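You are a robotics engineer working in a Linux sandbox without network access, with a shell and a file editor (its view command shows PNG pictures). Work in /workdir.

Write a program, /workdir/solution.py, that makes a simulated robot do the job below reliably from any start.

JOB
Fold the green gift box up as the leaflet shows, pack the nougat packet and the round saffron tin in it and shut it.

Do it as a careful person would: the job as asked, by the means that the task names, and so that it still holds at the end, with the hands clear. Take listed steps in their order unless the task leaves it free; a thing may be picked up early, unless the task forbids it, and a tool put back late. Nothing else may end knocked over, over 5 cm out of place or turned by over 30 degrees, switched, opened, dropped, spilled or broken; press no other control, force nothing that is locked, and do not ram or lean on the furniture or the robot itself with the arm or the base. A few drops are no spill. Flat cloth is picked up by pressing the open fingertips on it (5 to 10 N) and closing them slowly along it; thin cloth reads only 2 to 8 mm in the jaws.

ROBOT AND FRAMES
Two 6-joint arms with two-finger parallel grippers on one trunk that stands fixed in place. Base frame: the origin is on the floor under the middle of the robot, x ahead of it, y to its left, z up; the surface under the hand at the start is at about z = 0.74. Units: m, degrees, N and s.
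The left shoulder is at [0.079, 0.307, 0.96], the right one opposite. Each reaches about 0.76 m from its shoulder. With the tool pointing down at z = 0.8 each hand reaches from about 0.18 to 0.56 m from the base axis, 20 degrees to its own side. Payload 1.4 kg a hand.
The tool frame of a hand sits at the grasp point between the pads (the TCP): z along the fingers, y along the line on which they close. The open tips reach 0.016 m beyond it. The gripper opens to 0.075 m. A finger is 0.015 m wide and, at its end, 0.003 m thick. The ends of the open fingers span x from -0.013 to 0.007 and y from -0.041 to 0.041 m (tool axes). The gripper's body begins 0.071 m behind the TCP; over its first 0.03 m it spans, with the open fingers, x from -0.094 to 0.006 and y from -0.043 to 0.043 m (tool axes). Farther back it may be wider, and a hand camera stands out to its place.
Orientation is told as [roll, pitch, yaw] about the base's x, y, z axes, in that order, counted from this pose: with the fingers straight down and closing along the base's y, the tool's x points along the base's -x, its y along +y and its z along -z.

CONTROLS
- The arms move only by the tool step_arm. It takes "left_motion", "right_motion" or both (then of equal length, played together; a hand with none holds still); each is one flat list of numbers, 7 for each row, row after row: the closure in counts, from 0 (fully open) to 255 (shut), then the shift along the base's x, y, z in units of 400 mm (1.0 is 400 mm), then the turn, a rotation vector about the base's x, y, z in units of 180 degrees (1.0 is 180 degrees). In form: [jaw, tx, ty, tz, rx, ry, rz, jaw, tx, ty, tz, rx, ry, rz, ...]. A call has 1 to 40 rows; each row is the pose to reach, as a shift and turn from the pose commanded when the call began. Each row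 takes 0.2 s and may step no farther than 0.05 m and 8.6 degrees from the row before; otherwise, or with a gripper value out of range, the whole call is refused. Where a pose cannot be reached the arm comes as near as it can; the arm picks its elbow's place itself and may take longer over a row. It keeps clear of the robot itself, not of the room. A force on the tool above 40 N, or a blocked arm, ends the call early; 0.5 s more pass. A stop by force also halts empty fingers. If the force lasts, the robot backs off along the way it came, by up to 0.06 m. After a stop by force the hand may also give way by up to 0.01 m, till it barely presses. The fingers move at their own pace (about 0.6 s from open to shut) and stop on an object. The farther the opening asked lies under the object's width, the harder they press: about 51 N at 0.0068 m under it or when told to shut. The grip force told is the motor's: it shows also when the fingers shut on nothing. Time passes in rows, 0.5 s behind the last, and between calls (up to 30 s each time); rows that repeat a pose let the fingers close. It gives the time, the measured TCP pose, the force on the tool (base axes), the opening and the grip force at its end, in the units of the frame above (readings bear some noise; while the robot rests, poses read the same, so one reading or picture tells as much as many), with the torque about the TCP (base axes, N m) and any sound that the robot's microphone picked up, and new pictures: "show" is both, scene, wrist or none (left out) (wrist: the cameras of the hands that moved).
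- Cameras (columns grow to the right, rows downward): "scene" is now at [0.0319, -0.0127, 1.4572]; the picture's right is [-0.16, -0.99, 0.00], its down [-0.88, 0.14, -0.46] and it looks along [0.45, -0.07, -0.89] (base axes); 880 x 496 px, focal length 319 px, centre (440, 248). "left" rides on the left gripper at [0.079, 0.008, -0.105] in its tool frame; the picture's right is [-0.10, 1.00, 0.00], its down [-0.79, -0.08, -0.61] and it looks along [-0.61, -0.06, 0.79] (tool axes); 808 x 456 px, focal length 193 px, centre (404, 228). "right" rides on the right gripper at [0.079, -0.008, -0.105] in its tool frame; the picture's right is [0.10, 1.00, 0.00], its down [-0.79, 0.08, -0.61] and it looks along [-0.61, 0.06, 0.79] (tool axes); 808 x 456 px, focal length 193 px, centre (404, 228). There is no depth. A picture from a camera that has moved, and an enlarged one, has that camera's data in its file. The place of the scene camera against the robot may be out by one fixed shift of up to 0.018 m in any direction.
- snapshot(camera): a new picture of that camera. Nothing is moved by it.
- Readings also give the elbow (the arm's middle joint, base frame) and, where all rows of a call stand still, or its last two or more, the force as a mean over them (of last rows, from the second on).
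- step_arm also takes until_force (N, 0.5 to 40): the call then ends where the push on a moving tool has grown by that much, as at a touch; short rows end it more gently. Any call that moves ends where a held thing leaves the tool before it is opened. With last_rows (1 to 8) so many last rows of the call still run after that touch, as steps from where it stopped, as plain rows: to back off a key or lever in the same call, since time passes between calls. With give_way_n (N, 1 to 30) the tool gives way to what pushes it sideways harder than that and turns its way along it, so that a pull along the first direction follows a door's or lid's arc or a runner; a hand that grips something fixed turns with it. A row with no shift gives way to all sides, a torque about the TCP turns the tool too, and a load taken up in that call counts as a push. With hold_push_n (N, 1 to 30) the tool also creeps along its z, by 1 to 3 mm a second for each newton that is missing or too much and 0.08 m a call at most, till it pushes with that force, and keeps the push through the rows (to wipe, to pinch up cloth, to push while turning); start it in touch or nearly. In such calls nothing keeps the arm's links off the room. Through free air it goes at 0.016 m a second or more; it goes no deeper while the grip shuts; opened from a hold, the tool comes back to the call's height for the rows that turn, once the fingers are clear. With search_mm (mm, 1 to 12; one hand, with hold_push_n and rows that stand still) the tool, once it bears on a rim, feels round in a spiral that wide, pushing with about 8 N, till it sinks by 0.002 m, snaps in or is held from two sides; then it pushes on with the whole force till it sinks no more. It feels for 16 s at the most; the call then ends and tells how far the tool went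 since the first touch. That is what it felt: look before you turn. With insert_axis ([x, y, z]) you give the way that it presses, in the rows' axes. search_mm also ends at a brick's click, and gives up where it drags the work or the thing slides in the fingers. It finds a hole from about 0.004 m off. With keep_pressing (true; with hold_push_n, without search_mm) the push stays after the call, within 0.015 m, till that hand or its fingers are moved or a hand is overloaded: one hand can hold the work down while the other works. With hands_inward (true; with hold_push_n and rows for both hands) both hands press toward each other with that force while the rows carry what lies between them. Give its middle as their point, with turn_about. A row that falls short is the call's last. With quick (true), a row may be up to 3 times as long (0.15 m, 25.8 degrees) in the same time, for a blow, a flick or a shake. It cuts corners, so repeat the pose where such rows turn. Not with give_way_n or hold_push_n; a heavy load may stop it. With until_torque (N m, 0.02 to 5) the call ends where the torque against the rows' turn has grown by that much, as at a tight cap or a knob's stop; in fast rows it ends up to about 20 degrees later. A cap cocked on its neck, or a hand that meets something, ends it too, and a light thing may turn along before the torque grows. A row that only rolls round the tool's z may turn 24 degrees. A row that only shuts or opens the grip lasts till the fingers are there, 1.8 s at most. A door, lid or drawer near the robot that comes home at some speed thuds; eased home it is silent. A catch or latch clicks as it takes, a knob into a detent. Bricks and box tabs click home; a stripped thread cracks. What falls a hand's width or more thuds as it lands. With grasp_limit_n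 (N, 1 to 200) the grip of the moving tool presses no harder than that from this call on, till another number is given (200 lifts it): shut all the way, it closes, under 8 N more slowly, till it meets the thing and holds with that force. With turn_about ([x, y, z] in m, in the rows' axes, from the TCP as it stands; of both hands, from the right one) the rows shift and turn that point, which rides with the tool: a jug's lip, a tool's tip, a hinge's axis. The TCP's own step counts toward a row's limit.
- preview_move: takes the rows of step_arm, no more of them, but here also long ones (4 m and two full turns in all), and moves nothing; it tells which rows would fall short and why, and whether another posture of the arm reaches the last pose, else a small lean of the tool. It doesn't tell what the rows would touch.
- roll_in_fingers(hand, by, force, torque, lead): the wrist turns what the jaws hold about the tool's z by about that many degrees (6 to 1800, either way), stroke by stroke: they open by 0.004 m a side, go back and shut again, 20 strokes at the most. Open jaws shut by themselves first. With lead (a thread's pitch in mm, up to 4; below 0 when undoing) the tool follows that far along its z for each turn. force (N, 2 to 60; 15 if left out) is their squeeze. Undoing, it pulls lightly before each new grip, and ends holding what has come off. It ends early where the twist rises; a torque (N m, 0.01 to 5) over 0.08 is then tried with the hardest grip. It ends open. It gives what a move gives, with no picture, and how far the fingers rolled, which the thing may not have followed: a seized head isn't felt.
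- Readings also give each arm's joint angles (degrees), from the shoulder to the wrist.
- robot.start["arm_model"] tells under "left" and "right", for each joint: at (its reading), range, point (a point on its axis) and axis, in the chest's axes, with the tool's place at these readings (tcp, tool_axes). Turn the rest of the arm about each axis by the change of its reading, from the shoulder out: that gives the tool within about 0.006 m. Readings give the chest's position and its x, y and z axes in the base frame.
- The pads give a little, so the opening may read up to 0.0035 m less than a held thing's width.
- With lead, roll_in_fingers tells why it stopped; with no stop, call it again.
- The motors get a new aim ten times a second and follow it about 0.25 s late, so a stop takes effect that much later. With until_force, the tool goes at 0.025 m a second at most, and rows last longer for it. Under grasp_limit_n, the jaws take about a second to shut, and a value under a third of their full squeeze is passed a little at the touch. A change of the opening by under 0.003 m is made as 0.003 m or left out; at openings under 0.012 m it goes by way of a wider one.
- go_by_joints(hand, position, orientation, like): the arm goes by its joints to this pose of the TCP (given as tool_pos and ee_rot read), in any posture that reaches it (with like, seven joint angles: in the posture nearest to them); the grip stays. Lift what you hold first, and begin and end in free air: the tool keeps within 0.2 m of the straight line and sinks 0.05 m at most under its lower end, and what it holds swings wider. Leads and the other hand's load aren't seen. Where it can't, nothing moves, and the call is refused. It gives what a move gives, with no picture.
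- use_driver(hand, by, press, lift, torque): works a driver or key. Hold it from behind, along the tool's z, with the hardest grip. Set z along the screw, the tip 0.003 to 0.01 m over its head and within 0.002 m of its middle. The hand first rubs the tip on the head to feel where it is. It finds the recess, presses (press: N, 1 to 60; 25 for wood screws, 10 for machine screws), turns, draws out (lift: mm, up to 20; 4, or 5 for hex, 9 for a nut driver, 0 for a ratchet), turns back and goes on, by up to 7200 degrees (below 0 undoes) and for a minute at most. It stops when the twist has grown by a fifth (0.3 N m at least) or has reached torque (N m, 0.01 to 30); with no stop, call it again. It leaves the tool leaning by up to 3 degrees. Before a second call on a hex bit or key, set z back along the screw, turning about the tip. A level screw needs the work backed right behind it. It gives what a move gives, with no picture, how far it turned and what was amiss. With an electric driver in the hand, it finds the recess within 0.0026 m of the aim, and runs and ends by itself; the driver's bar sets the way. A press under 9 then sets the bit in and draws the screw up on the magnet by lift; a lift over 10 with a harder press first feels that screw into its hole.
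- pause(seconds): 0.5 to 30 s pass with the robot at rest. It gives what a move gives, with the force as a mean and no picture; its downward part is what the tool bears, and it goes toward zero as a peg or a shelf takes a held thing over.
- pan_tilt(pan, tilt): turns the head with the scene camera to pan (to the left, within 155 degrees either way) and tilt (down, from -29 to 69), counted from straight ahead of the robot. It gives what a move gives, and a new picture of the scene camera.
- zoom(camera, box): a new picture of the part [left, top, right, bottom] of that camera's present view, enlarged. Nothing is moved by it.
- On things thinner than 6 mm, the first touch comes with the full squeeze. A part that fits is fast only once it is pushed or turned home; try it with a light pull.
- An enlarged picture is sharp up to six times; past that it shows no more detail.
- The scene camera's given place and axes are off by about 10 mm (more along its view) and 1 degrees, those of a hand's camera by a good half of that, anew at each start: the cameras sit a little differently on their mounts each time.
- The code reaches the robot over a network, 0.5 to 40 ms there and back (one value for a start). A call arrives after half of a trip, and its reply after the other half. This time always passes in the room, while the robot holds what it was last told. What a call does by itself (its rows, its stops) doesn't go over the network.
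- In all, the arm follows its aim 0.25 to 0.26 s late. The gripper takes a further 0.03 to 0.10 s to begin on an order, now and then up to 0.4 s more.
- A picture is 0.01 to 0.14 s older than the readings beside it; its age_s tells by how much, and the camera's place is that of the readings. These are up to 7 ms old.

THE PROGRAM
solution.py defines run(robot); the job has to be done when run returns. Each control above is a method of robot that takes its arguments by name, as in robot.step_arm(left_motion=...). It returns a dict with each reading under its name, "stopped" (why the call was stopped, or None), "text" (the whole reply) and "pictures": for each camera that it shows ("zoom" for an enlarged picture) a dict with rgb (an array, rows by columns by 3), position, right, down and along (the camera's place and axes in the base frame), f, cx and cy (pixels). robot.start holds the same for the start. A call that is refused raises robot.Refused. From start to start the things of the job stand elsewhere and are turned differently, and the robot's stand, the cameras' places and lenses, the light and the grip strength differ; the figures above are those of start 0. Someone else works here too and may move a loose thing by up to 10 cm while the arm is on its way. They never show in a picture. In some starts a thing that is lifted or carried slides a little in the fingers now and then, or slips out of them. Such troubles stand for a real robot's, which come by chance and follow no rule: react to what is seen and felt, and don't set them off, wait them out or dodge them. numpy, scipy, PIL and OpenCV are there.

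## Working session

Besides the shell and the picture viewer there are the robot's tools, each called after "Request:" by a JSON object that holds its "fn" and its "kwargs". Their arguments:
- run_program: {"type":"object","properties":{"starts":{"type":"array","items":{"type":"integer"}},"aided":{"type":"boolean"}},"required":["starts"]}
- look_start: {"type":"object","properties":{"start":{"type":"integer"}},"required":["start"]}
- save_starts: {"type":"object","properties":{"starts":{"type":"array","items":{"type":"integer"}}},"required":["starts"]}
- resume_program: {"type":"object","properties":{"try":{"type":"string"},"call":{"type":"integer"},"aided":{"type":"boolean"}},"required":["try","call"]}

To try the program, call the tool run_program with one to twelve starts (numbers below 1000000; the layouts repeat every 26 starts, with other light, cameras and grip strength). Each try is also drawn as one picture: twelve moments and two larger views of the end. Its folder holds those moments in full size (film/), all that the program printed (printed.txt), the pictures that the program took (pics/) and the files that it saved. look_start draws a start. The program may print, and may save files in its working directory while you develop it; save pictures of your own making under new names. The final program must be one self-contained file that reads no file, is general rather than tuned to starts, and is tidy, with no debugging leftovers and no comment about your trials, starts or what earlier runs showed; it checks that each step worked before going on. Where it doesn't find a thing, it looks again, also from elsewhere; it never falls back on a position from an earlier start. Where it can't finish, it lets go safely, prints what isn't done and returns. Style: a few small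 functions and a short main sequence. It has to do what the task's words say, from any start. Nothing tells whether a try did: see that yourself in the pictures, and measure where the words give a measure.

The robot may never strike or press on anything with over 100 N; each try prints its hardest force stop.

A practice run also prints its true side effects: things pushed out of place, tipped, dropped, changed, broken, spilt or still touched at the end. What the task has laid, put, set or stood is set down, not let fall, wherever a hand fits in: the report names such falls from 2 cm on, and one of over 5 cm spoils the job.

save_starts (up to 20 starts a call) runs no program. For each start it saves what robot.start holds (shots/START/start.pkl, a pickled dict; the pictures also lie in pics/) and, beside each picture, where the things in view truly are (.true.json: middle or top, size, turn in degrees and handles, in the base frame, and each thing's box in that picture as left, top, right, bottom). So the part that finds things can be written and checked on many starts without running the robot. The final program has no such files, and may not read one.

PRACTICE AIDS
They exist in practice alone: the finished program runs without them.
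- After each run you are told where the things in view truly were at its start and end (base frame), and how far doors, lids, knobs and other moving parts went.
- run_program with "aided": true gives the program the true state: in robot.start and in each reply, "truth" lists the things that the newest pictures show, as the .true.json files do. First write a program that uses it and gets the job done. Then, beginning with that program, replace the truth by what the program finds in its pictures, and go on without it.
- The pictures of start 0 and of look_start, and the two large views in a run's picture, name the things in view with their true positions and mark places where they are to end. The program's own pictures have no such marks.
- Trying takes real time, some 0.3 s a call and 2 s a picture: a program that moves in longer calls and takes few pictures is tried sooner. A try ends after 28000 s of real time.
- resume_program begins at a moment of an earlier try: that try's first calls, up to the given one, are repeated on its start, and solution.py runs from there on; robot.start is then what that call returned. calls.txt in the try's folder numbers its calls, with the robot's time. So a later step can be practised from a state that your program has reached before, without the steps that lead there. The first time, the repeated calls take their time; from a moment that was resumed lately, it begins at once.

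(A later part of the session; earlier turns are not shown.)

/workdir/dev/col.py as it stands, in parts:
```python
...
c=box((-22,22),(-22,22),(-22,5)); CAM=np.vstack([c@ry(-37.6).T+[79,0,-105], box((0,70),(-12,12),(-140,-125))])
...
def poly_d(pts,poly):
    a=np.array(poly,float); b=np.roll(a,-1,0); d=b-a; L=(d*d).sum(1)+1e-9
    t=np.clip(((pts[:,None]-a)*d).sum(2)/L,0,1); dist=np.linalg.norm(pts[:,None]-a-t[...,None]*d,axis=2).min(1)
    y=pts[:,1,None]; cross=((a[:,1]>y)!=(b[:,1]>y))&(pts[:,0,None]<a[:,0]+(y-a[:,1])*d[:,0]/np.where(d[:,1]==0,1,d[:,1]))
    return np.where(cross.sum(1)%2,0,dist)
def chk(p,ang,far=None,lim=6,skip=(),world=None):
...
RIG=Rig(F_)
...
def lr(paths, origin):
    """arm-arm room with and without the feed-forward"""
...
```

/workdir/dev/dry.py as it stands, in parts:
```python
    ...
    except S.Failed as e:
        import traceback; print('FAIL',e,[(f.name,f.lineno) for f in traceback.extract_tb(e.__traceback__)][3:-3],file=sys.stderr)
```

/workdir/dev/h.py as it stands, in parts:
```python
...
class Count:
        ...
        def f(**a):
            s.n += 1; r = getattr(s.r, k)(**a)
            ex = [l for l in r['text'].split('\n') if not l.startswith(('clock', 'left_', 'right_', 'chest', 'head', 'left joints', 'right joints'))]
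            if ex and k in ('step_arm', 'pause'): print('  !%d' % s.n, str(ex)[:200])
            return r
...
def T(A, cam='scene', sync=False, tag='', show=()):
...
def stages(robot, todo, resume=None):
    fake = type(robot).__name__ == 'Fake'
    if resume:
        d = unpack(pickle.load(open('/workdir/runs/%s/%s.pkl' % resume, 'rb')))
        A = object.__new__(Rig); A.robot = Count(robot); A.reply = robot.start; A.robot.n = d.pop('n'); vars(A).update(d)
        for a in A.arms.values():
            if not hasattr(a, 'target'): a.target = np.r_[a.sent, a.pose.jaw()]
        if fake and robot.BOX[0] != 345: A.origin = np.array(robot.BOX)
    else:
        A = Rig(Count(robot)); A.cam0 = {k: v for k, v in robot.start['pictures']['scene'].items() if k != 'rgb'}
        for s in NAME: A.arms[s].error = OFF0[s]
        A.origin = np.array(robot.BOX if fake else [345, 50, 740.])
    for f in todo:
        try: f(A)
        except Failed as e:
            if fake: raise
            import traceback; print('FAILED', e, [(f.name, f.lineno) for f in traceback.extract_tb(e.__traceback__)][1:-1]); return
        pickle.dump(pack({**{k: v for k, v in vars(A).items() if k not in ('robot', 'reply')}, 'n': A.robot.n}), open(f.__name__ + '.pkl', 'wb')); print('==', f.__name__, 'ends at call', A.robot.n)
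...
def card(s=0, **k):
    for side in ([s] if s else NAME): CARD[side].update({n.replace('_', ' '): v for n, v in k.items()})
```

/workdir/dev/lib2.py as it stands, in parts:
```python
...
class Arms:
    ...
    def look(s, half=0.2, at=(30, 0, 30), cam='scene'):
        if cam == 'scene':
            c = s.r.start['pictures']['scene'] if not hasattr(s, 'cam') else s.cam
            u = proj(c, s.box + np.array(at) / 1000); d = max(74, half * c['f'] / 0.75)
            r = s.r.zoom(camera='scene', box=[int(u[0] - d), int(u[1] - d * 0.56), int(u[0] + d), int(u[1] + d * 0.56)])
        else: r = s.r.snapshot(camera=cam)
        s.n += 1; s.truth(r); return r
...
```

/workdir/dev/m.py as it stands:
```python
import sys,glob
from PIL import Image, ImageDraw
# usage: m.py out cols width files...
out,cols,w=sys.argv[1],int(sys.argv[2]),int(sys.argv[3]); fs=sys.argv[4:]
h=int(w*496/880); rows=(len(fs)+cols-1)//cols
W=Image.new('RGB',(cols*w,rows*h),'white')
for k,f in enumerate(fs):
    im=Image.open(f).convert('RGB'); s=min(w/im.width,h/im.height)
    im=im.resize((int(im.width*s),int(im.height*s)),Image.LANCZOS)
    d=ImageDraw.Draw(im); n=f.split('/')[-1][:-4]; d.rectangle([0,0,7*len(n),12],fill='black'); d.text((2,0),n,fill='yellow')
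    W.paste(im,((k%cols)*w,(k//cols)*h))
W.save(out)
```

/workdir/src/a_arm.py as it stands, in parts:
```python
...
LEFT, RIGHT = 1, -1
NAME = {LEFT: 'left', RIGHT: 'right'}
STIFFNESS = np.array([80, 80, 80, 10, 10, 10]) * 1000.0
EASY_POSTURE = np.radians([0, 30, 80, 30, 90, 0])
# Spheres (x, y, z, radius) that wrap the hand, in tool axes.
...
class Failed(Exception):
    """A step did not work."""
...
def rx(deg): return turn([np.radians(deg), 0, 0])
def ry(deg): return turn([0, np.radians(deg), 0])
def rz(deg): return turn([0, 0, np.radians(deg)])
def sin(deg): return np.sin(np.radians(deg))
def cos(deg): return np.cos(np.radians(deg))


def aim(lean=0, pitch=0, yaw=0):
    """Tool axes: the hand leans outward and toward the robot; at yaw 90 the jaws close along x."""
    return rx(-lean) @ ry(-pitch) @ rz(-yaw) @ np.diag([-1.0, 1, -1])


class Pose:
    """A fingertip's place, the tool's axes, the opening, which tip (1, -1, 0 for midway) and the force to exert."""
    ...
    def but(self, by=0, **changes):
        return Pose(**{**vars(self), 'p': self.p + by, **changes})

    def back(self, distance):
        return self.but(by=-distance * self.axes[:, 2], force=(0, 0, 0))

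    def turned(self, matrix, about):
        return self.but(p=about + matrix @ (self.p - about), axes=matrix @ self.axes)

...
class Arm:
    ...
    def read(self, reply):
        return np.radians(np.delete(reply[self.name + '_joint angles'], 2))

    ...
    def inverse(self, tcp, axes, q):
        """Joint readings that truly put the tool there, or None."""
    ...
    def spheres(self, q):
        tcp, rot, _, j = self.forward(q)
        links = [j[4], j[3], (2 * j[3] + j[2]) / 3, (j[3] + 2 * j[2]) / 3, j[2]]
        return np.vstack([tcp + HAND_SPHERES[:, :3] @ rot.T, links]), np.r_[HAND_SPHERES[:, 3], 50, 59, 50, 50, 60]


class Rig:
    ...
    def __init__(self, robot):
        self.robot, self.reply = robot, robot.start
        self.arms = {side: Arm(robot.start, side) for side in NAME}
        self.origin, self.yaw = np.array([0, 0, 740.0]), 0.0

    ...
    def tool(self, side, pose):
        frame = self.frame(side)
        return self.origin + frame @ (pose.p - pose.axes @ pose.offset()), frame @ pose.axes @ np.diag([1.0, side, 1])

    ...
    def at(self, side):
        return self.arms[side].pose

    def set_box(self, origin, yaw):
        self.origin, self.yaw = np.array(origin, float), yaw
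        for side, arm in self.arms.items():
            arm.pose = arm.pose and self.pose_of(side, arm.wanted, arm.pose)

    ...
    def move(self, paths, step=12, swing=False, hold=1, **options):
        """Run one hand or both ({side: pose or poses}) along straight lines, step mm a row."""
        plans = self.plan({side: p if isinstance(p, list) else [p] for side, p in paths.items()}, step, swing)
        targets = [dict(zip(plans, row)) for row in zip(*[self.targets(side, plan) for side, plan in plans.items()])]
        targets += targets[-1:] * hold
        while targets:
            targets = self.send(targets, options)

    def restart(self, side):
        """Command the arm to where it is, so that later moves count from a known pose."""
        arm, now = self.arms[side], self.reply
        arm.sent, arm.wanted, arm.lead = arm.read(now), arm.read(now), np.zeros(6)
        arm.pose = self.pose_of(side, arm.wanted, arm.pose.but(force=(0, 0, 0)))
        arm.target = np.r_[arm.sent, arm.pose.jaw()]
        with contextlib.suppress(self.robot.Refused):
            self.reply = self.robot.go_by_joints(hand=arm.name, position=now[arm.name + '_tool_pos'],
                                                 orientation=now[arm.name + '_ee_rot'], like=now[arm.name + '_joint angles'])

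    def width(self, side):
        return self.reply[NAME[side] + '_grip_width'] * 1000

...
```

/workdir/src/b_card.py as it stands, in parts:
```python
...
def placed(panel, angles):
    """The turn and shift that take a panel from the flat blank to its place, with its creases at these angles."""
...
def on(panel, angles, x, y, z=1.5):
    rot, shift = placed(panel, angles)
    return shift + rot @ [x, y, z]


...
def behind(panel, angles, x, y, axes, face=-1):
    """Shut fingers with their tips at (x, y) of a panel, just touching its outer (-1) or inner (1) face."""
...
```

```bash
cd /workdir && cat > src/e_fold.py <<'E'

PARK = Pose([-30, 260, 190], aim(20, 10, 20))
END = {'front': -1, 'back': 1}
# The way of a flat panel's edge as it is pried up: y, z and the panel's slope.
EAR_ARC = [(90 + 54 * cos(a), 54 * sin(a), a) for a in (0, 18, 28, 38, 48)]
FLAP_ARC = [(218.5, 0, 0), (215.5, 20, 5), (208, 36, 14), (199, 48, 22), (189, 57, 28)]
# By an ear's angle: how high it is pushed, and the hand's lean, pitch and yaw.
EAR_AIM = {'front': [(-60, 36, 0, 12, 90), (-30, 36, 10, 20, 90), (0, 36, 30, 20, 90), (35, 30, 40, 22, 70), (70, 25, 45, 20, 60),
                     (100, 23, 45, 15, 65), (115, 23, 40, 10, 65), (130, 23, 35, 0, 65), (142, 23, 25, 0, 65), (155, 23, 25, -10, 85)],
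           'back': [(0, 18, 50, 8, 0), (35, 20, 50, 15, 0), (70, 22, 42, 28, 25), (100, 22, 40, 30, 35), (120, 22, 40, 28, 55),
                    (155, 22, 38, 28, 60)]}
# Rolling a side wall: the outer wall's angle, that of the two creases above it, the hand's lean and its force in y and z.
ROLL = [(36, 12, 60, 0, 0), (50, 11, 60, -0.8, 0.5), (65, 16, 60, -1.3, 0.3), (80, 22, 55, -2, 0), (90, 30, 45, -2.5, -1),
        (90, 38, 36, -2.5, -2), (90, 45, 28, -2.5, -2.5), (90, 53, 20, -2, -3), (90, 62, 12, -1.5, -3.5), (90, 72, 5, -1, -3),
        (90, 82, 0, 0, -2)]


def keyed(x, table):
    table = np.array(table, float)
    return [np.interp(x, table[:, 0], column) for column in table.T[1:]]


def park(rig, *sides):
    rig.move({s: PARK.but(gap=rig.at(s).gap if rig.at(s) else 0) for s in sides}, swing=True)


def press(rig, side, pose, force):
    rig.move({side: [pose.but(by=[0, 0, 45]), pose.but(by=[0, 0, 12]), pose.but(by=[0, 0, -2]), pose.but(force=[0, 0, -force])]}, swing=True)


def lift(rig, side, by=70):
    rig.move({side: [rig.at(side).slack(), rig.at(side).slack().but(by=[0, 0, by])]}, hold=0)


def pinch(rig, side, force):
    rig.move({side: rig.at(side).but(grip=True, gap=3)}, hold=5, grasp_limit_n=force)
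    if rig.width(side) < 1:
        raise Failed('the %s hand closed on nothing' % NAME[side])


def let_go(rig, side, gap, back):
    rig.move({side: rig.at(side).slack().but(grip=False, gap=gap)}, hold=3)
    rig.move({side: rig.at(side).back(back)}, hold=0)


def slide(rig, x, y, pose):
    """Draw the box over the table with two fingertips on its floor."""
    goal = np.array([x, y, TABLE])
    for _ in range(4):
        way = rz(-rig.yaw) @ (goal - rig.origin)
        if np.linalg.norm(way) < 9 and abs(rig.yaw) < 4:
            break
        press(rig, LEFT, pose, 5)
        start = rig.at(LEFT).but(force=4 * way / np.linalg.norm(way) + [0, 0, -5])
        rig.move({LEFT: [start, start.turned(rz(-1.2 * rig.yaw), np.zeros(3)).but(by=way * (1.2 + 3 / np.linalg.norm(way)))]}, step=10)
        lift(rig, LEFT)
        rig.set_box(goal, 0)
        look(rig)


def pry(rig, side, x, arc, axes, push, gap):
    """Lift a flat panel's edge by a finger's friction till its crease keeps a bend, then get under it."""
    y = arc[0][0]
    edge = Pose([x, y + 1, 5 * abs(axes[2, 0])], axes, 70, 1)
    beside = edge.but(by=[0, 9, 0])
    above = [beside.but(by=[0, 0, 30]), beside.but(by=[0, 0, 8])]
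    rising = [edge.but(by=[0, at - y, z], force=rx(slope) @ [0, -push, 0]) for at, z, slope in arc]
    rig.move({side: above}, swing=True, hold=0)
    for down in (2.5, 4, 3, 5):
        rig.move({side: [beside.but(by=[0, 0, -3]), beside.but(force=[0, 0, -down]), edge.but(force=[0, -2.5, -down]),
                         edge.but(force=[0, -push, -down])]}, step=4)
        rig.move({side: rising[:2]}, step=6)
        T(rig, side, tag='up')  #D
        if rig.tip(side)[1] > rising[1].p[1] - 15:
            break
        rig.move({side: above}, hold=0)
    else:
        raise Failed('the finger keeps slipping off the edge')
    low = Pose([x, y + 14, 3], aim(44, 10), gap, 1)
    rig.move({side: rising[2:]}, step=6)
    T(rig, side, tag='top')  #D
    rig.move({side: [rising[-1].slack(), low.but(by=[0, 4, 30], axes=axes, gap=70), low.but(by=[0, 4, 14], gap=70),
                     low.but(by=[0, 4, 8]), low]}, hold=0)
    look(rig)
    rig.move({side: rig.at(side).but(p=[x, y - 15, 3])}, step=6, hold=0)


def ear_grip(wall, angle, ear=42):
    angles = {wall: angle, wall + ' ear': ear}
    return Pose(on(wall + ' ear', angles, END[wall] * 87, 123), placed(wall, angles)[0] @ aim(90 - ear), 3, grip=True)


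def lift_by_ear(rig, side, wall):
    """Break a wall's crease by lifting one of its ears."""
    pry(rig, side, END[wall] * 82, EAR_ARC, aim(7, 8), 8, 40)
    rig.move({side: [rig.at(side).but(p=[END[wall] * 86, 124, 20]), ear_grip(wall, 0).but(gap=14, grip=False)]}, step=6)
    pinch(rig, side, 30)
    T(rig, side)  #D
    rig.move({side: [ear_grip(wall, a) for a in range(6, 49, 6)]})
    T(rig, side)  #D
    rig.move({side: [ear_grip(wall, a) for a in range(42, 20, -6)]})
    let_go(rig, side, 30, 50)
    card(side, **{wall + '_ear': 21}); card(**{wall: 20})  #D
    look(rig)


def wing_grip(angle, lid=0):
    wing = np.interp(angle + lid, [0, 21, 50, 70, 90, 110, 130, 170], [35, 25, 18, 8, 0, -8, -15, -22])
    angles = {'back': angle, 'lid': lid, 'wing': wing}
    return Pose(on('wing', angles, 184, 112), placed('lid', angles)[0] @ aim(90 - wing, -3), 3, grip=True)


def back_push(angle, force):
    along = ry(-np.interp(angle, [130, 160], [155, 172]))
    return Pose(on('back', {'back': angle}, 106, 25, -0.5), aim(15, -20, 90), force=along @ [0, 0, force])


def crease_back(rig, side):
    """One hand swings the lid and the back wall over by a wing; the other presses the crease so that the wall stands."""
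    take = wing_grip(21).but(grip=False, gap=60)
    rig.move({side: [take.back(50), take]}, swing=True)
    pinch(rig, side, 200)
    rig.move({side: [wing_grip(a, (a - 20) / 5).but(force=ry(-a) @ [0, 0, a / 60]) for a in range(25, 101, 5)]})
    card(back=100, lid=16); T(rig, side)  #D
    holder = rig.at(-side).slack()
    rig.move({-side: [holder.but(by=by) for by in ([0, 0, 0], [0, 0, 12], [-10, 20, 30], [-10, 130, 40])]
              + [Pose([-30, 220, 70], aim(12, 20, 90)), Pose([50, 200, 80], aim(15, -10, 90))]}, hold=0)
    rig.move({side: [wing_grip(a, 14).but(force=[0, 0, -3.5]) for a in range(107, 133, 5)]}, hold=0)
    card(back=130)  #D
    rig.move({-side: back_push(125, 0).but(by=[0, 0, 35])})
    T(rig, side)  #D
    steps = [(130, 0, 132, 14, -3), (138, 5, 138, 8, -2), (145, 10, 144, 0, 0), (150, 16, 148, -15, 0), (152, 20, 150, -35, 0),
             (154, 20, 150, -58, 0), (156, 20, 153, -25, 0)]
    rig.move({-side: [back_push(a, f) for a, f, *_ in steps],
              side: [wing_grip(a, lid).but(force=[0, 0, f]) for *_, a, lid, f in steps]}, step=6)
    card(back=155, lid=-20, back_ear=-60); T(rig, side)  #D
    let_go(rig, side, 60, 25)
    rig.move({side: Pose([10, 190, 120], aim(65), 60)}, swing=True, hold=0)
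    rig.move({-side: back_push(160, 24)}, hold=15)
    card(back=95, lid=-18, back_ear=-42); T(rig, side)  #D
    easing = [back_push(a, f) for a, f in ((150, 12), (140, 6), (125, 3), (110, 0), (95, 0))]
    rig.move({-side: easing + [Pose([108, 30, 66], aim(20, -6, 90))]}, step=6, hold=0)
    rig.move({-side: Pose([110, 200, 80], aim(15, 0, 90))}, hold=0)
    park(rig, LEFT, RIGHT)
    look(rig)


def front_edge(angle):
    """A finger hooked on the front wall's raised edge."""
    deep, lean, pitch, push, raising = keyed(angle, [(15, 9, 28, 20, 4, 1), (30, 10, 30, 24, 4.5, 2), (50, 13, 34, 26, 3.5, 2)])
    axes = aim(lean, pitch, 90)
    return Pose(on('front', {'front': angle}, -116, 30, -1) + deep * axes[:, 2], axes, force=[push, 0, raising])


def front_push(angle, share=1):
    pitch = np.interp(angle, [50, 90, 125, 170], [28, 8, -4, 0])
    force = np.interp(angle, [50, 90, 115, 135, 147, 160], [3, 3.5, 7, 11, 16, 22]) * share
    spot = behind('front', {'front': angle}, -103, 30, aim(38, pitch, 90))
    return spot.but(force=ry(angle + np.interp(angle, [120, 150], [0, 10])) @ [0, 0, force])


def crease_front(rig, side):
    press(rig, -side, Pose([26, 68, 3], aim(35, 3, 90)), 20)
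    look(rig)
    start = front_edge(15).slack().but(by=[-12, 0, 0])
    rig.move({side: [start.but(by=[-5, 15, 50]), start]}, swing=True)
    rig.move({side: [front_edge(a) for a in (15, 30, 42)]}, step=6)
    T(rig, side)  #D
    rig.move({side: [front_push(a) for a in range(55, 106, 10)]}, step=7)
    card(front=100); T(rig, side)  #D
    rig.move({side: [front_push(a) for a in range(115, 136, 10)]}, step=7)
    card(front=135); T(rig, side)  #D
    rig.move({side: [front_push(a) for a in (141, 147, 153, 160)]}, step=7, hold=10)
    card(front=95, front_ear=-42); T(rig, side)  #D
    easing = [front_push(a, max(0, a - 95) / 120) for a in range(150, 84, -13)]
    rig.move({side: easing + [easing[-1].but(by=[-12, 0, 0])]}, step=6)
    rig.move({side: rig.at(side).back(70)}, hold=0)
    lift(rig, -side)
    park(rig, LEFT, RIGHT)
    look(rig)


def ear_push(wall, ear, force):
    angles = {wall: 92 + np.interp(ear, [0, 40, 90, 150], [0, 4, 0, -8]), wall + ' ear': ear}
    height, *slant = keyed(ear, EAR_AIM[wall])
    spot = behind(wall + ' ear', angles, END[wall] * (56.5 + height), 129, aim(*slant))
    return spot.but(force=placed(wall + ' ear', angles)[0] @ [0, 0, force])


def fold_ear(rig, side, wall):
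    """Sweep an ear far in, so that it springs back to about square."""
    if wall == 'back':
        path = [Pose([108, 112, 15], aim(50, 3)), Pose([85, 122, 16], aim(50, 5))]
    else:
        path = [ear_push(wall, e, max(0, 0.4 + e / 100)) for e in range(-60, 0, 15)]
    path += [ear_push(wall, e, 0.4 + e / 100) for e in range(0, 151, 15)]
    rig.move({side: Pose([0, 220, 100], aim(45, 10, 20))}, swing=True, hold=0)
    rig.move({side: [path[0].back(65), path[0]]}, swing=True)
    card(side, **{wall + '_ear': 80})  #D
    rig.move({side: path[1:]}, step=8, hold=2)
    T(rig, side)  #D
    rig.move({side: [ear_push(wall, e, max(0, e - 90) / 60) for e in (135, 120, 100, 80, 65)]}, step=10, hold=0)
    rig.move({side: rig.at(side).back(70)}, hold=0)
    look(rig)


def ear_top(wall, angle):
    pitch = {'front': 8, 'back': 32}[wall] + END[wall] * (angle - 85)
    return Pose(on(wall + ' ear', {wall: angle, wall + ' ear': 88}, END[wall] * 84, 122), aim(0, pitch), 3, grip=True)


def square(rig, side, wall):
    """Set a wall upright by its folded ear."""
    take = ear_top(wall, 76).but(grip=False, gap=34, by=[0, 3, 0])
    rig.move({side: [take.back(55), take]}, swing=True)
    pinch(rig, side, 10)
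    rig.move({side: [ear_top(wall, 85), ear_top(wall, 92), ear_top(wall, 97).but(force=[-END[wall] * 2, 0, -2])]}, step=4, hold=3)
    T(rig, side)  #D
    rig.move({side: ear_top(wall, 90)}, hold=0)
    let_go(rig, side, 30, 55)


def under_outer(angle, force):
    return Pose(on('outer', {'outer': angle}, -3, 145, -2), aim(54, 14), force=rx(angle) @ [0, 0, force])


def over_inner(outer, curl, lean, push, down):
    tip = on('inner', {'outer': outer, 'top': curl, 'inner': curl}, -6, 197, -1)
    gap = (96.5 - tip[1]) / cos(lean) if outer == 90 else np.interp(outer, [40, 80], [0, 44])
    return Pose(tip, aim(lean, np.interp(lean, [30, 60], [28, 16])), gap, -1, [0, push, down])


def roll_side(rig, side):
    """Stand a side wall up and roll it over the ears, ending with both its layers in the jaws."""
    pry(rig, side, 0, FLAP_ARC, aim(15, 15), 7, 0)
    card(side, outer=16, top=5)  #D
    rig.move({side: [Pose([-3, 192, 24], aim(50, 12)), Pose([-3, 165, 17], aim(52, 14)), under_outer(16, 0)]}, step=7)
    rig.move({side: [under_outer(a, f) for a, f in ((25, 2), (35, 3), (50, 3), (65, 2), (80, 2), (90, 2))]}, step=5)
    T(rig, side)  #D
    rig.move({side: [under_outer(a, 0) for a in (70, 50, 38)] + [over_inner(*ROLL[0])]}, step=8)
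    card(side, outer=90, top=79, inner=101)  #D
    rig.move({side: [over_inner(*step) for step in ROLL[1:6]]}, step=7)
    T(rig, side)  #D
    rig.move({side: [over_inner(*step) for step in ROLL[6:]]}, step=7)
    T(rig, side)  #D
    seated = Pose([-6, 85.5, 14], aim(-4, 26), 17, -1, [0, 6, 0])
    rig.move({side: [Pose([-6, 74, 17], aim(0, 26), 24, -1, [0, 1, -1]), Pose([-6, 80, 14], aim(-3, 26), 21, -1, [0, 4, 0]), seated]},
             step=4, hold=2)
    rig.move({side: seated.but(gap=10, force=[0, 2, -2], grip=True)}, hold=6, grasp_limit_n=22)
    T(rig, side)  #D


def click_side(rig, side):
    """Tip the gripped wall till its tabs click into the floor."""
    rig.move({side: rig.at(side).but(force=[0, 0, -10])})
    rig.move({-side: [rig.at(-side).slack(), rig.at(-side).back(95)]}, hold=0)
    park(rig, -side)
    for lean in (-10, -17, -24):
        rig.move({side: rig.at(side).but(axes=aim(lean, 26), gap=10 - 0.4 * lean, force=[0, 0, -14])}, step=4, hold=2)
        if 'click' in rig.reply['text']:
            break
    else:
        raise Failed('the tabs of the %s wall did not click' % NAME[side])
    rig.move({side: rig.at(side).but(axes=aim(0, 26), gap=10, force=[0, 0, -2])}, step=4, hold=0)


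def draw_to(rig, side, x, y):
    """Draw the box to a new place by the gripped side wall and leave it there."""
    held = rig.at(side)
    rig.set_box([x, y, TABLE], 0)
    rig.move({side: held}, hold=2)
    let_go(rig, side, 35, 70)
    park(rig, side)
    look(rig)
E
python3 - <<'E'
s=open('/workdir/src/a_arm.py').read()
s=s.replace("""    def back(self, distance):
        return self.but(by=-distance * self.axes[:, 2], force=(0, 0, 0))
""","""    def slack(self):
        return self.but(force=(0, 0, 0))

    def back(self, distance):
        return self.slack().but(by=-distance * self.axes[:, 2])
""").replace("NAME = {LEFT: 'left', RIGHT: 'right'}\n","NAME = {LEFT: 'left', RIGHT: 'right'}\nTABLE = 740.0\n").replace("np.array([0, 0, 740.0])","np.array([0, 0, TABLE])").replace("arm.pose.but(force=(0, 0, 0))","arm.pose.slack()")
open('/workdir/src/a_arm.py','w').write(s)
s=open('/workdir/dev/h.py').read()
s+="def look(A): T(A, sync=True)\n"
open('/workdir/dev/h.py','w').write(s)
E
cat > dev/x1.py <<'E'
X = float(os.environ.get('X', 395)); SB = int(os.environ.get('SB', RIGHT))
def walls(A):
    park(A, LEFT, RIGHT); look(A)
    slide(A, X, max(A.origin[1], 130), Pose([0, 0, 3], aim(0, 10), 70))
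    press(A, LEFT, Pose([0, 40, 3], aim(15, 10, 90), 60), 20); look(A)
    lift_by_ear(A, RIGHT, 'front'); lift_by_ear(A, RIGHT, 'back')
def back(A):
    lift(A, LEFT); park(A, LEFT, RIGHT)
    press(A, -SB, Pose([-30, 40, 3], aim(0, 33, 90)), 20); look(A)
    crease_back(A, SB)
def front(A): crease_front(A, LEFT)
def ears(A):
    for s in (LEFT, RIGHT):
        press(A, -s, Pose([4, 42, 3], aim(36, 2, 90), 52), 16); look(A)
        fold_ear(A, s, 'back'); fold_ear(A, s, 'front')
        if s == LEFT: lift(A, -s); park(A, LEFT, RIGHT)
def right(A):
    square(A, RIGHT, 'back'); square(A, RIGHT, 'front'); look(A)
    roll_side(A, RIGHT); click_side(A, RIGHT); draw_to(A, RIGHT, 385, 75)
def left(A):
    press(A, RIGHT, Pose([0, 35, 3], aim(30, 3, 90), 48), 18); look(A)
    roll_side(A, LEFT); click_side(A, LEFT); draw_to(A, LEFT, 385, 100)
ALL = [walls, back, front, ears, right, left]
def run(robot):
    stages(robot, ALL)
E
cat > b.sh <<'E'
#!/bin/bash
cd /workdir; cat src/a_arm.py src/b_card.py dev/h.py src/e_fold.py dev/x1.py > solution.py; python3 -m py_compile solution.py
E
python3 - <<'E'
s=open('/workdir/dev/h.py').read()
s=s.replace("""            if fake: raise
            import traceback;""","""            import traceback
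            if fake: print('FAIL', e, [(f.name, f.lineno) for f in traceback.extract_tb(e.__traceback__)][1:-3], file=__import__('sys').stderr); park(A, LEFT, RIGHT); continue
            pass;""")
open('/workdir/dev/h.py','w').write(s)
E
./b.sh; CHK=0 python3 dev/dry.py 130 210
```

```text
[385, 130.0, 740.0]
   pry:468<lift_by_ear:493 rtrunk=5@4/11 LR=-5@10/11
   pry:470<lift_by_ear:493 LR=-11@2/5
   pry:478<lift_by_ear:493 LR=-8@0/6
   pry:480<lift_by_ear:493 LR=2@0/18 rtrunk=2@14/18
   pry:483<lift_by_ear:493 rtrunk=2@4/5
   lift_by_ear:494<walls:678 rtrunk=-1@2/7
ok
[385, 210.0, 740.0]
   pry:468<lift_by_ear:493 rtrunk=5@4/11 LR=-10@10/11
   pry:470<lift_by_ear:493 LR=-21@2/5
   pry:478<lift_by_ear:493 LR=-17@0/6
   pry:480<lift_by_ear:493 LR=-6@0/18 rtrunk=2@14/18
   pry:483<lift_by_ear:493 rtrunk=2@0/5
   lift_by_ear:494<walls:678 rtrunk=-1@2/7
FAIL the right hand cannot reach [ 82. 154.  31.] [('walls', 678), ('lift_by_ear', 493), ('pry', 466), ('move', 238)]
FAIL the left hand cannot reach [-30. 260. 237.] [('back', 680), ('lift', 430), ('move', 238)]
   press:426<crease_front:561 rlead=-14@27/28
   crease_front:564<front:683 lJ3=5@26/27
FAIL the left hand cannot reach [105. 162.  57.] [('ears', 687), ('fold_ear', 596), ('move', 238)]
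FAIL the right hand cannot reach [-26.  91.  30.] [('right', 690), ('square', 615), ('move', 238)]
ok
```

Request:
{"fn": "save_starts", "kwargs": {"starts": [13,14,15,16,17,18,19,20,21,22,23,24,25]}}

```text
shots/13: start.pkl, pics/000_scene.true.json, pics/000_right.true.json, pics/000_left.true.json
shots/14: start.pkl, pics/000_scene.true.json, pics/000_right.true.json, pics/000_left.true.json
shots/15: start.pkl, pics/000_scene.true.json, pics/000_right.true.json, pics/000_left.true.json
shots/16: start.pkl, pics/000_scene.true.json, pics/000_right.true.json, pics/000_left.true.json
shots/17: start.pkl, pics/000_scene.true.json, pics/000_right.true.json, pics/000_left.true.json
shots/18: start.pkl, pics/000_scene.true.json, pics/000_right.true.json, pics/000_left.true.json
shots/19: start.pkl, pics/000_scene.true.json, pics/000_right.true.json, pics/000_left.true.json
shots/20: start.pkl, pics/000_scene.true.json, pics/000_right.true.json, pics/000_left.true.json
shots/21: start.pkl, pics/000_scene.true.json, pics/000_right.true.json, pics/000_left.true.json
shots/22: start.pkl, pics/000_scene.true.json, pics/000_right.true.json, pics/000_left.true.json
shots/23: start.pkl, pics/000_scene.true.json, pics/000_right.true.json, pics/000_left.true.json
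shots/24: start.pkl, pics/000_scene.true.json, pics/000_right.true.json, pics/000_left.true.json
shots/25: start.pkl, pics/000_scene.true.json, pics/000_right.true.json, pics/000_left.true.json
```

```bash
cd /workdir && cat > dev/lay.py <<'E'
import json,glob,numpy as np
def lay(n):
    T={}
    for f in glob.glob('/workdir/shots/%d/pics/*.true.json'%n):
        d=json.load(open(f)); d=d if isinstance(d,list) else d.get('things',d)
        for t in d: T[t['name']]=t
    return T
if __name__=='__main__':
  for n in range(26):
    T=lay(n); c=lambda k:(np.round(np.array(T[k]['centre'][:2])*1000).astype(int).tolist(),T[k]['yaw']) if k in T else None
    b=c('green gift box'); s=c('sweets board'); g=''
    if s:
        a=np.radians(s[1]); R=np.array([[np.cos(a),-np.sin(a)],[np.sin(a),np.cos(a)]]); sz=np.array(T['sweets board']['size'][:2])*500
        P=np.array([R@(sz*k)+s[0] for k in ([1,1],[1,-1],[-1,1],[-1,-1])]); i=P[:,1].argmax(); g='corner %s gap %.0f'%(P[i].round(),b[0][1]-218-P[i,1])
    print(n,b,s,c('nougat packet'),c('round saffron tin'),g)
E
python3 dev/lay.py; python3 dev/m.py pics/a.png 4 440 $(for n in 13 14 15 16 17 18 19 20 21 22 23 24 25 5 10 8; do echo shots/$n/pics/000_scene.png; done)
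```

```text
0 ([345, 50], -90.0) ([339, -327], -75.0) ([385, -315], -75.0) ([296, -338], -75.0) corner [ 414. -240.] gap 72
1 ([395, 150], -90.0) ([436, -246], 154.0) ([414, -289], 154.0) ([456, -206], 154.0) corner [ 419. -132.] gap 64
2 ([395, 50], -90.0) ([492, -366], -141.0) ([522, -403], -141.0) ([464, -331], -141.0) corner [ 483. -251.] gap 83
3 ([345, 200], -90.0) None ([398, -141], 9.0) ([413, -233], 9.0) 
4 ([295, 100], -90.0) None ([390, -328], -135.0) ([325, -262], -135.0) 
5 ([395, 250], -90.0) None ([516, -189], -166.0) ([492, -99], -166.0) 
6 ([345, 100], -90.0) ([428, -318], -55.0) ([468, -291], -55.0) ([391, -344], -55.0) corner [ 469. -210.] gap 92
7 ([395, 100], -90.0) ([403, -280], -4.0) ([407, -232], -4.0) ([400, -325], -4.0) corner [ 345. -181.] gap 63
8 ([445, 200], -90.0) None ([455, -159], -31.0) ([407, -238], -31.0) 
9 ([295, 150], -90.0) ([297, -259], -37.0) ([326, -221], -37.0) ([270, -295], -37.0) corner [ 302. -144.] gap 76
10 ([445, 250], -90.0) None ([529, -126], 44.0) ([593, -193], 44.0) 
11 ([395, 150], -90.0) ([462, -233], -174.0) ([467, -281], -174.0) ([457, -188], -174.0) corner [ 517. -132.] gap 64
12 ([345, 200], -90.0) None ([434, -145], 9.0) ([448, -237], 9.0) 
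13 ([395, 100], -90.0) None ([498, -268], -31.0) ([450, -348], -31.0) 
14 ([345, 100], -90.0) ([332, -281], -171.0) ([340, -329], -171.0) ([325, -237], -171.0) corner [ 381. -177.] gap 59
15 ([445, 150], -90.0) ([584, -263], 72.0) ([539, -248], 72.0) ([627, -277], 72.0) corner [ 514. -172.] gap 104
16 ([445, 100], -90.0) None ([535, -274], -22.0) ([501, -360], -22.0) 
17 ([345, 150], -90.0) None ([435, -248], -102.0) ([344, -228], -102.0) 
18 ([392, 163], -89.0) None ([411, -302], -174.0) ([401, -210], -174.0) 
19 ([445, 50], -90.0) ([501, -328], 67.0) ([457, -309], 67.0) ([542, -346], 67.0) corner [ 439. -231.] gap 63
20 ([395, 50], -90.0) ([446, -359], 172.0) ([439, -407], 172.0) ([452, -315], 172.0) corner [ 395. -256.] gap 88
21 ([445, 250], -90.0) None ([486, -131], 55.0) ([562, -185], 55.0) 
22 ([345, 200], -90.0) ([347, -210], -163.0) ([361, -256], -163.0) ([334, -167], -163.0) corner [ 381. -100.] gap 82
23 ([395, 250], -90.0) None ([423, -114], -77.0) ([332, -134], -77.0) 
24 ([445, 200], -90.0) None ([477, -162], -2.0) ([474, -255], -2.0) 
25 ([295, 50], -90.0) ([324, -361], -150.0) ([348, -402], -150.0) ([301, -322], -150.0) corner [ 333. -246.] gap 78
```

View /workdir/pics/a.png

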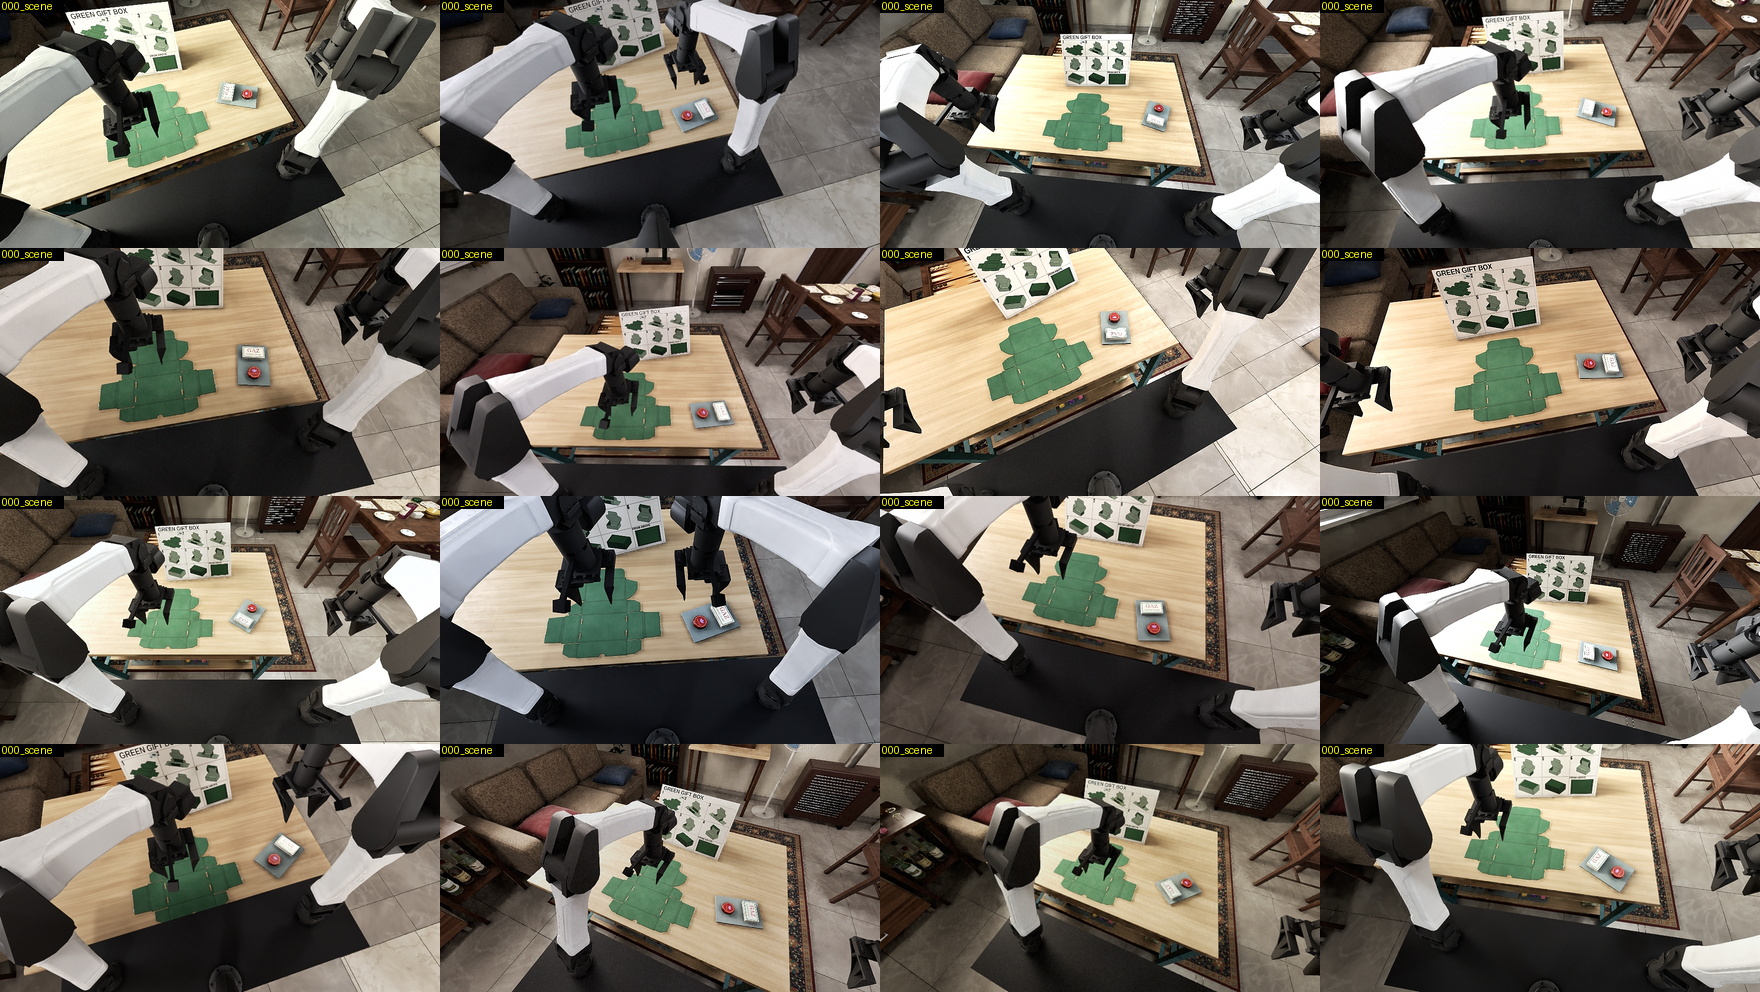

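```bash
cd /workdir && cat > /tmp/q.py <<'E'
import sys; sys.path.insert(0,'/workdir/dev')
from lay import *
from col import poly_d
for n in range(26):
    T=lay(n); c=lambda k:np.array(T[k]['centre'][:2])*1000
    b=c('green gift box')
    if b[1]<160: continue
    s=(c('nougat packet')*.485+c('round saffron tin')*.515); a=np.radians(T['nougat packet']['yaw']); R=np.array([[np.cos(a),-np.sin(a)],[np.sin(a),np.cos(a)]])
    P=np.array([R@(np.array([65,95])*k)+s for k in ([1,1],[1,-1],[-1,-1],[-1,1])])
    o=[]
    for x in (385,400,415):
        for y in range(260,0,-2):
            flap=np.c_[np.linspace(-55,55,12),np.full(12,-218)]; flap=np.vstack([flap,np.c_[np.full(10,58),np.linspace(-218,-140,10)],np.c_[np.full(10,-58),np.linspace(-218,-140,10)],[[100,-144],[200,-133]]])+[x,y]
            if poly_d(flap,P).min()<8 or poly_d(np.array([[x,y-232.]]),P).min()<10: break
        o.append(y)
    print(n,b,P.round().astype(int).tolist(),o)
E
python3 /tmp/q.py
```

```text
3 [345. 200.] [[455, -84], [485, -272], [356, -292], [327, -105]] [146, 148, 150]
5 [395. 250.] [[464, -251], [418, -66], [544, -35], [590, -219]] [166, 170, 174]
8 [445. 200.] [[535, -152], [437, -315], [326, -248], [423, -85]] [140, 140, 152]
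10 [445. 250.] [[543, -47], [675, -184], [581, -274], [449, -137]] [84, 100, 114]
12 [345. 200.] [[491, -88], [520, -276], [392, -296], [362, -109]] [136, 138, 140]
18 [392. 163.] [[351, -356], [331, -167], [461, -153], [480, -342]] [80, 82, 82]
21 [445. 250.] [[485, -51], [640, -160], [566, -267], [410, -158]] [120, 142, 164]
22 [345. 200.] [[313, -320], [257, -138], [381, -100], [437, -282]] [140, 124, 124]
23 [395. 250.] [[483, -166], [298, -209], [269, -82], [454, -40]] [186, 190, 192]
24 [445. 200.] [[544, -117], [537, -307], [407, -303], [414, -113]] [112, 112, 128]
```

```bash
cd /workdir && cat > /tmp/q.py <<'E'
import sys; sys.path.insert(0,'/workdir/dev')
from col import *
def wg(angle,lid,sl):
    p=wing_grip(angle,lid); wing = np.interp(angle + lid, [0, 21, 50, 70, 90, 110, 130, 170], [35, 25, 18, 8, 0, -8, -15, -22])
    return p.but(axes=placed('lid',{'back':angle,'lid':lid})[0]@aim(90-wing,sl))
def bp(a,f,lean,pitch,y): 
    p=back_push(a,f); return p.but(axes=aim(lean,pitch,90),by=[0,y-25,0])
K=((21,0),(60,8),(100,16),(132,14),(148,-15),(150,-58))
def m(s,p,org):
    RIG.origin=np.array([*org,740.]); a=RIG.arms[s]; q=a.inverse(*RIG.tool(s,p),EASY_POSTURE)
    if q is None: return 'X'
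    d=np.degrees(np.abs(a.limits-q[:,None]).min(1)); c,r=a.spheres(q); t=(np.linalg.norm(np.maximum(c[:,[0,2]]-[160,875],0),axis=1)-r).min()
    return ('J%d:%.0f'%(d.argmin()+1,d.min()) if d.min()<20 else 'ok')+('/t%.0f'%t if t<15 else '')
for sl in (-3,10,22):
  for org in ((385,130),(385,190),(410,130),(410,190)):
    print(sl,org,m(LEFT,wg(21,0,sl).back(50),org),[m(LEFT,wg(a,l,sl),org) for a,l in K])
for lean,pitch,y in ((15,-20,25),(35,-15,45),(45,-12,55)):
  for org in ((385,130),(385,190),(410,190)):
    print(lean,org,[m(RIGHT,bp(a,0,lean,pitch,y),org) for a in (95,125,160)],[lr({RIGHT:bp(a,f,lean,pitch,y),LEFT:wg(a2,l,10)},org) for a,f,a2,l in ((130,0,132,14),(150,16,148,-15),(154,20,150,-58))], chk(bp(130,0,lean,pitch,y),{'back':130,'lid':14,'back ear':0},skip=('back',),lim=12))
E
python3 /tmp/q.py; sed -i 's/^def back_push/def back_push/' src/e_fold.py
```

```text
-3 (385, 130) X ['X', 'X', 'X', 'X', 'X', 'X']
-3 (385, 190) X ['X', 'X', 'X', 'X', 'X', 'X']
-3 (410, 130) X ['X', 'X', 'X', 'X', 'X', 'X']
-3 (410, 190) X ['X', 'X', 'X', 'X', 'X', 'X']
10 (385, 130) J5:17 ['J5:18', 'X', 'X', 'X', 'X', 'X']
10 (385, 190) J4:4 ['J5:17', 'X', 'X', 'X', 'X', 'X']
10 (410, 130) J5:17 ['J5:18', 'X', 'X', 'X', 'X', 'X']
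10 (410, 190) X ['J5:17', 'X', 'X', 'X', 'X', 'X']
22 (385, 130) J5:15 ['J5:19', 'X', 'X', 'X', 'X', 'X']
22 (385, 190) J5:12 ['J5:14', 'X', 'X', 'X', 'X', 'X']
22 (410, 130) J5:16 ['J5:20', 'X', 'X', 'X', 'X', 'X']
22 (410, 190) J5:12 ['J5:15', 'X', 'X', 'X', 'X', 'X']
15 (385, 130) ['X', 'X', 'X'] [-99, -99, -99] lid/f+:8 lid/f-:5
15 (385, 190) ['X', 'X', 'X'] [-99, -99, -99] lid/f+:8 lid/f-:5
15 (410, 190) ['X', 'X', 'X'] [-99, -99, -99] lid/f+:8 lid/f-:5
35 (385, 130) ['ok', 'ok', 'ok'] [-99, -99, -99] lid/f+:7 lid/f-:4
35 (385, 190) ['X', 'X', 'ok'] [-99, -99, -99] lid/f+:7 lid/f-:4
35 (410, 190) ['X', 'X', 'X'] [-99, -99, -99] lid/f+:7 lid/f-:4
45 (385, 130) ['ok', 'ok', 'ok'] [-99, -99, -99] lid/f+:7 lid/f-:4 wing/f-:10
45 (385, 190) ['ok', 'ok', 'ok'] [-99, -99, -99] lid/f+:7 lid/f-:4 wing/f-:10
45 (410, 190) ['J3:17', 'ok', 'ok'] [-99, -99, -99] lid/f+:7 lid/f-:4 wing/f-:10
```

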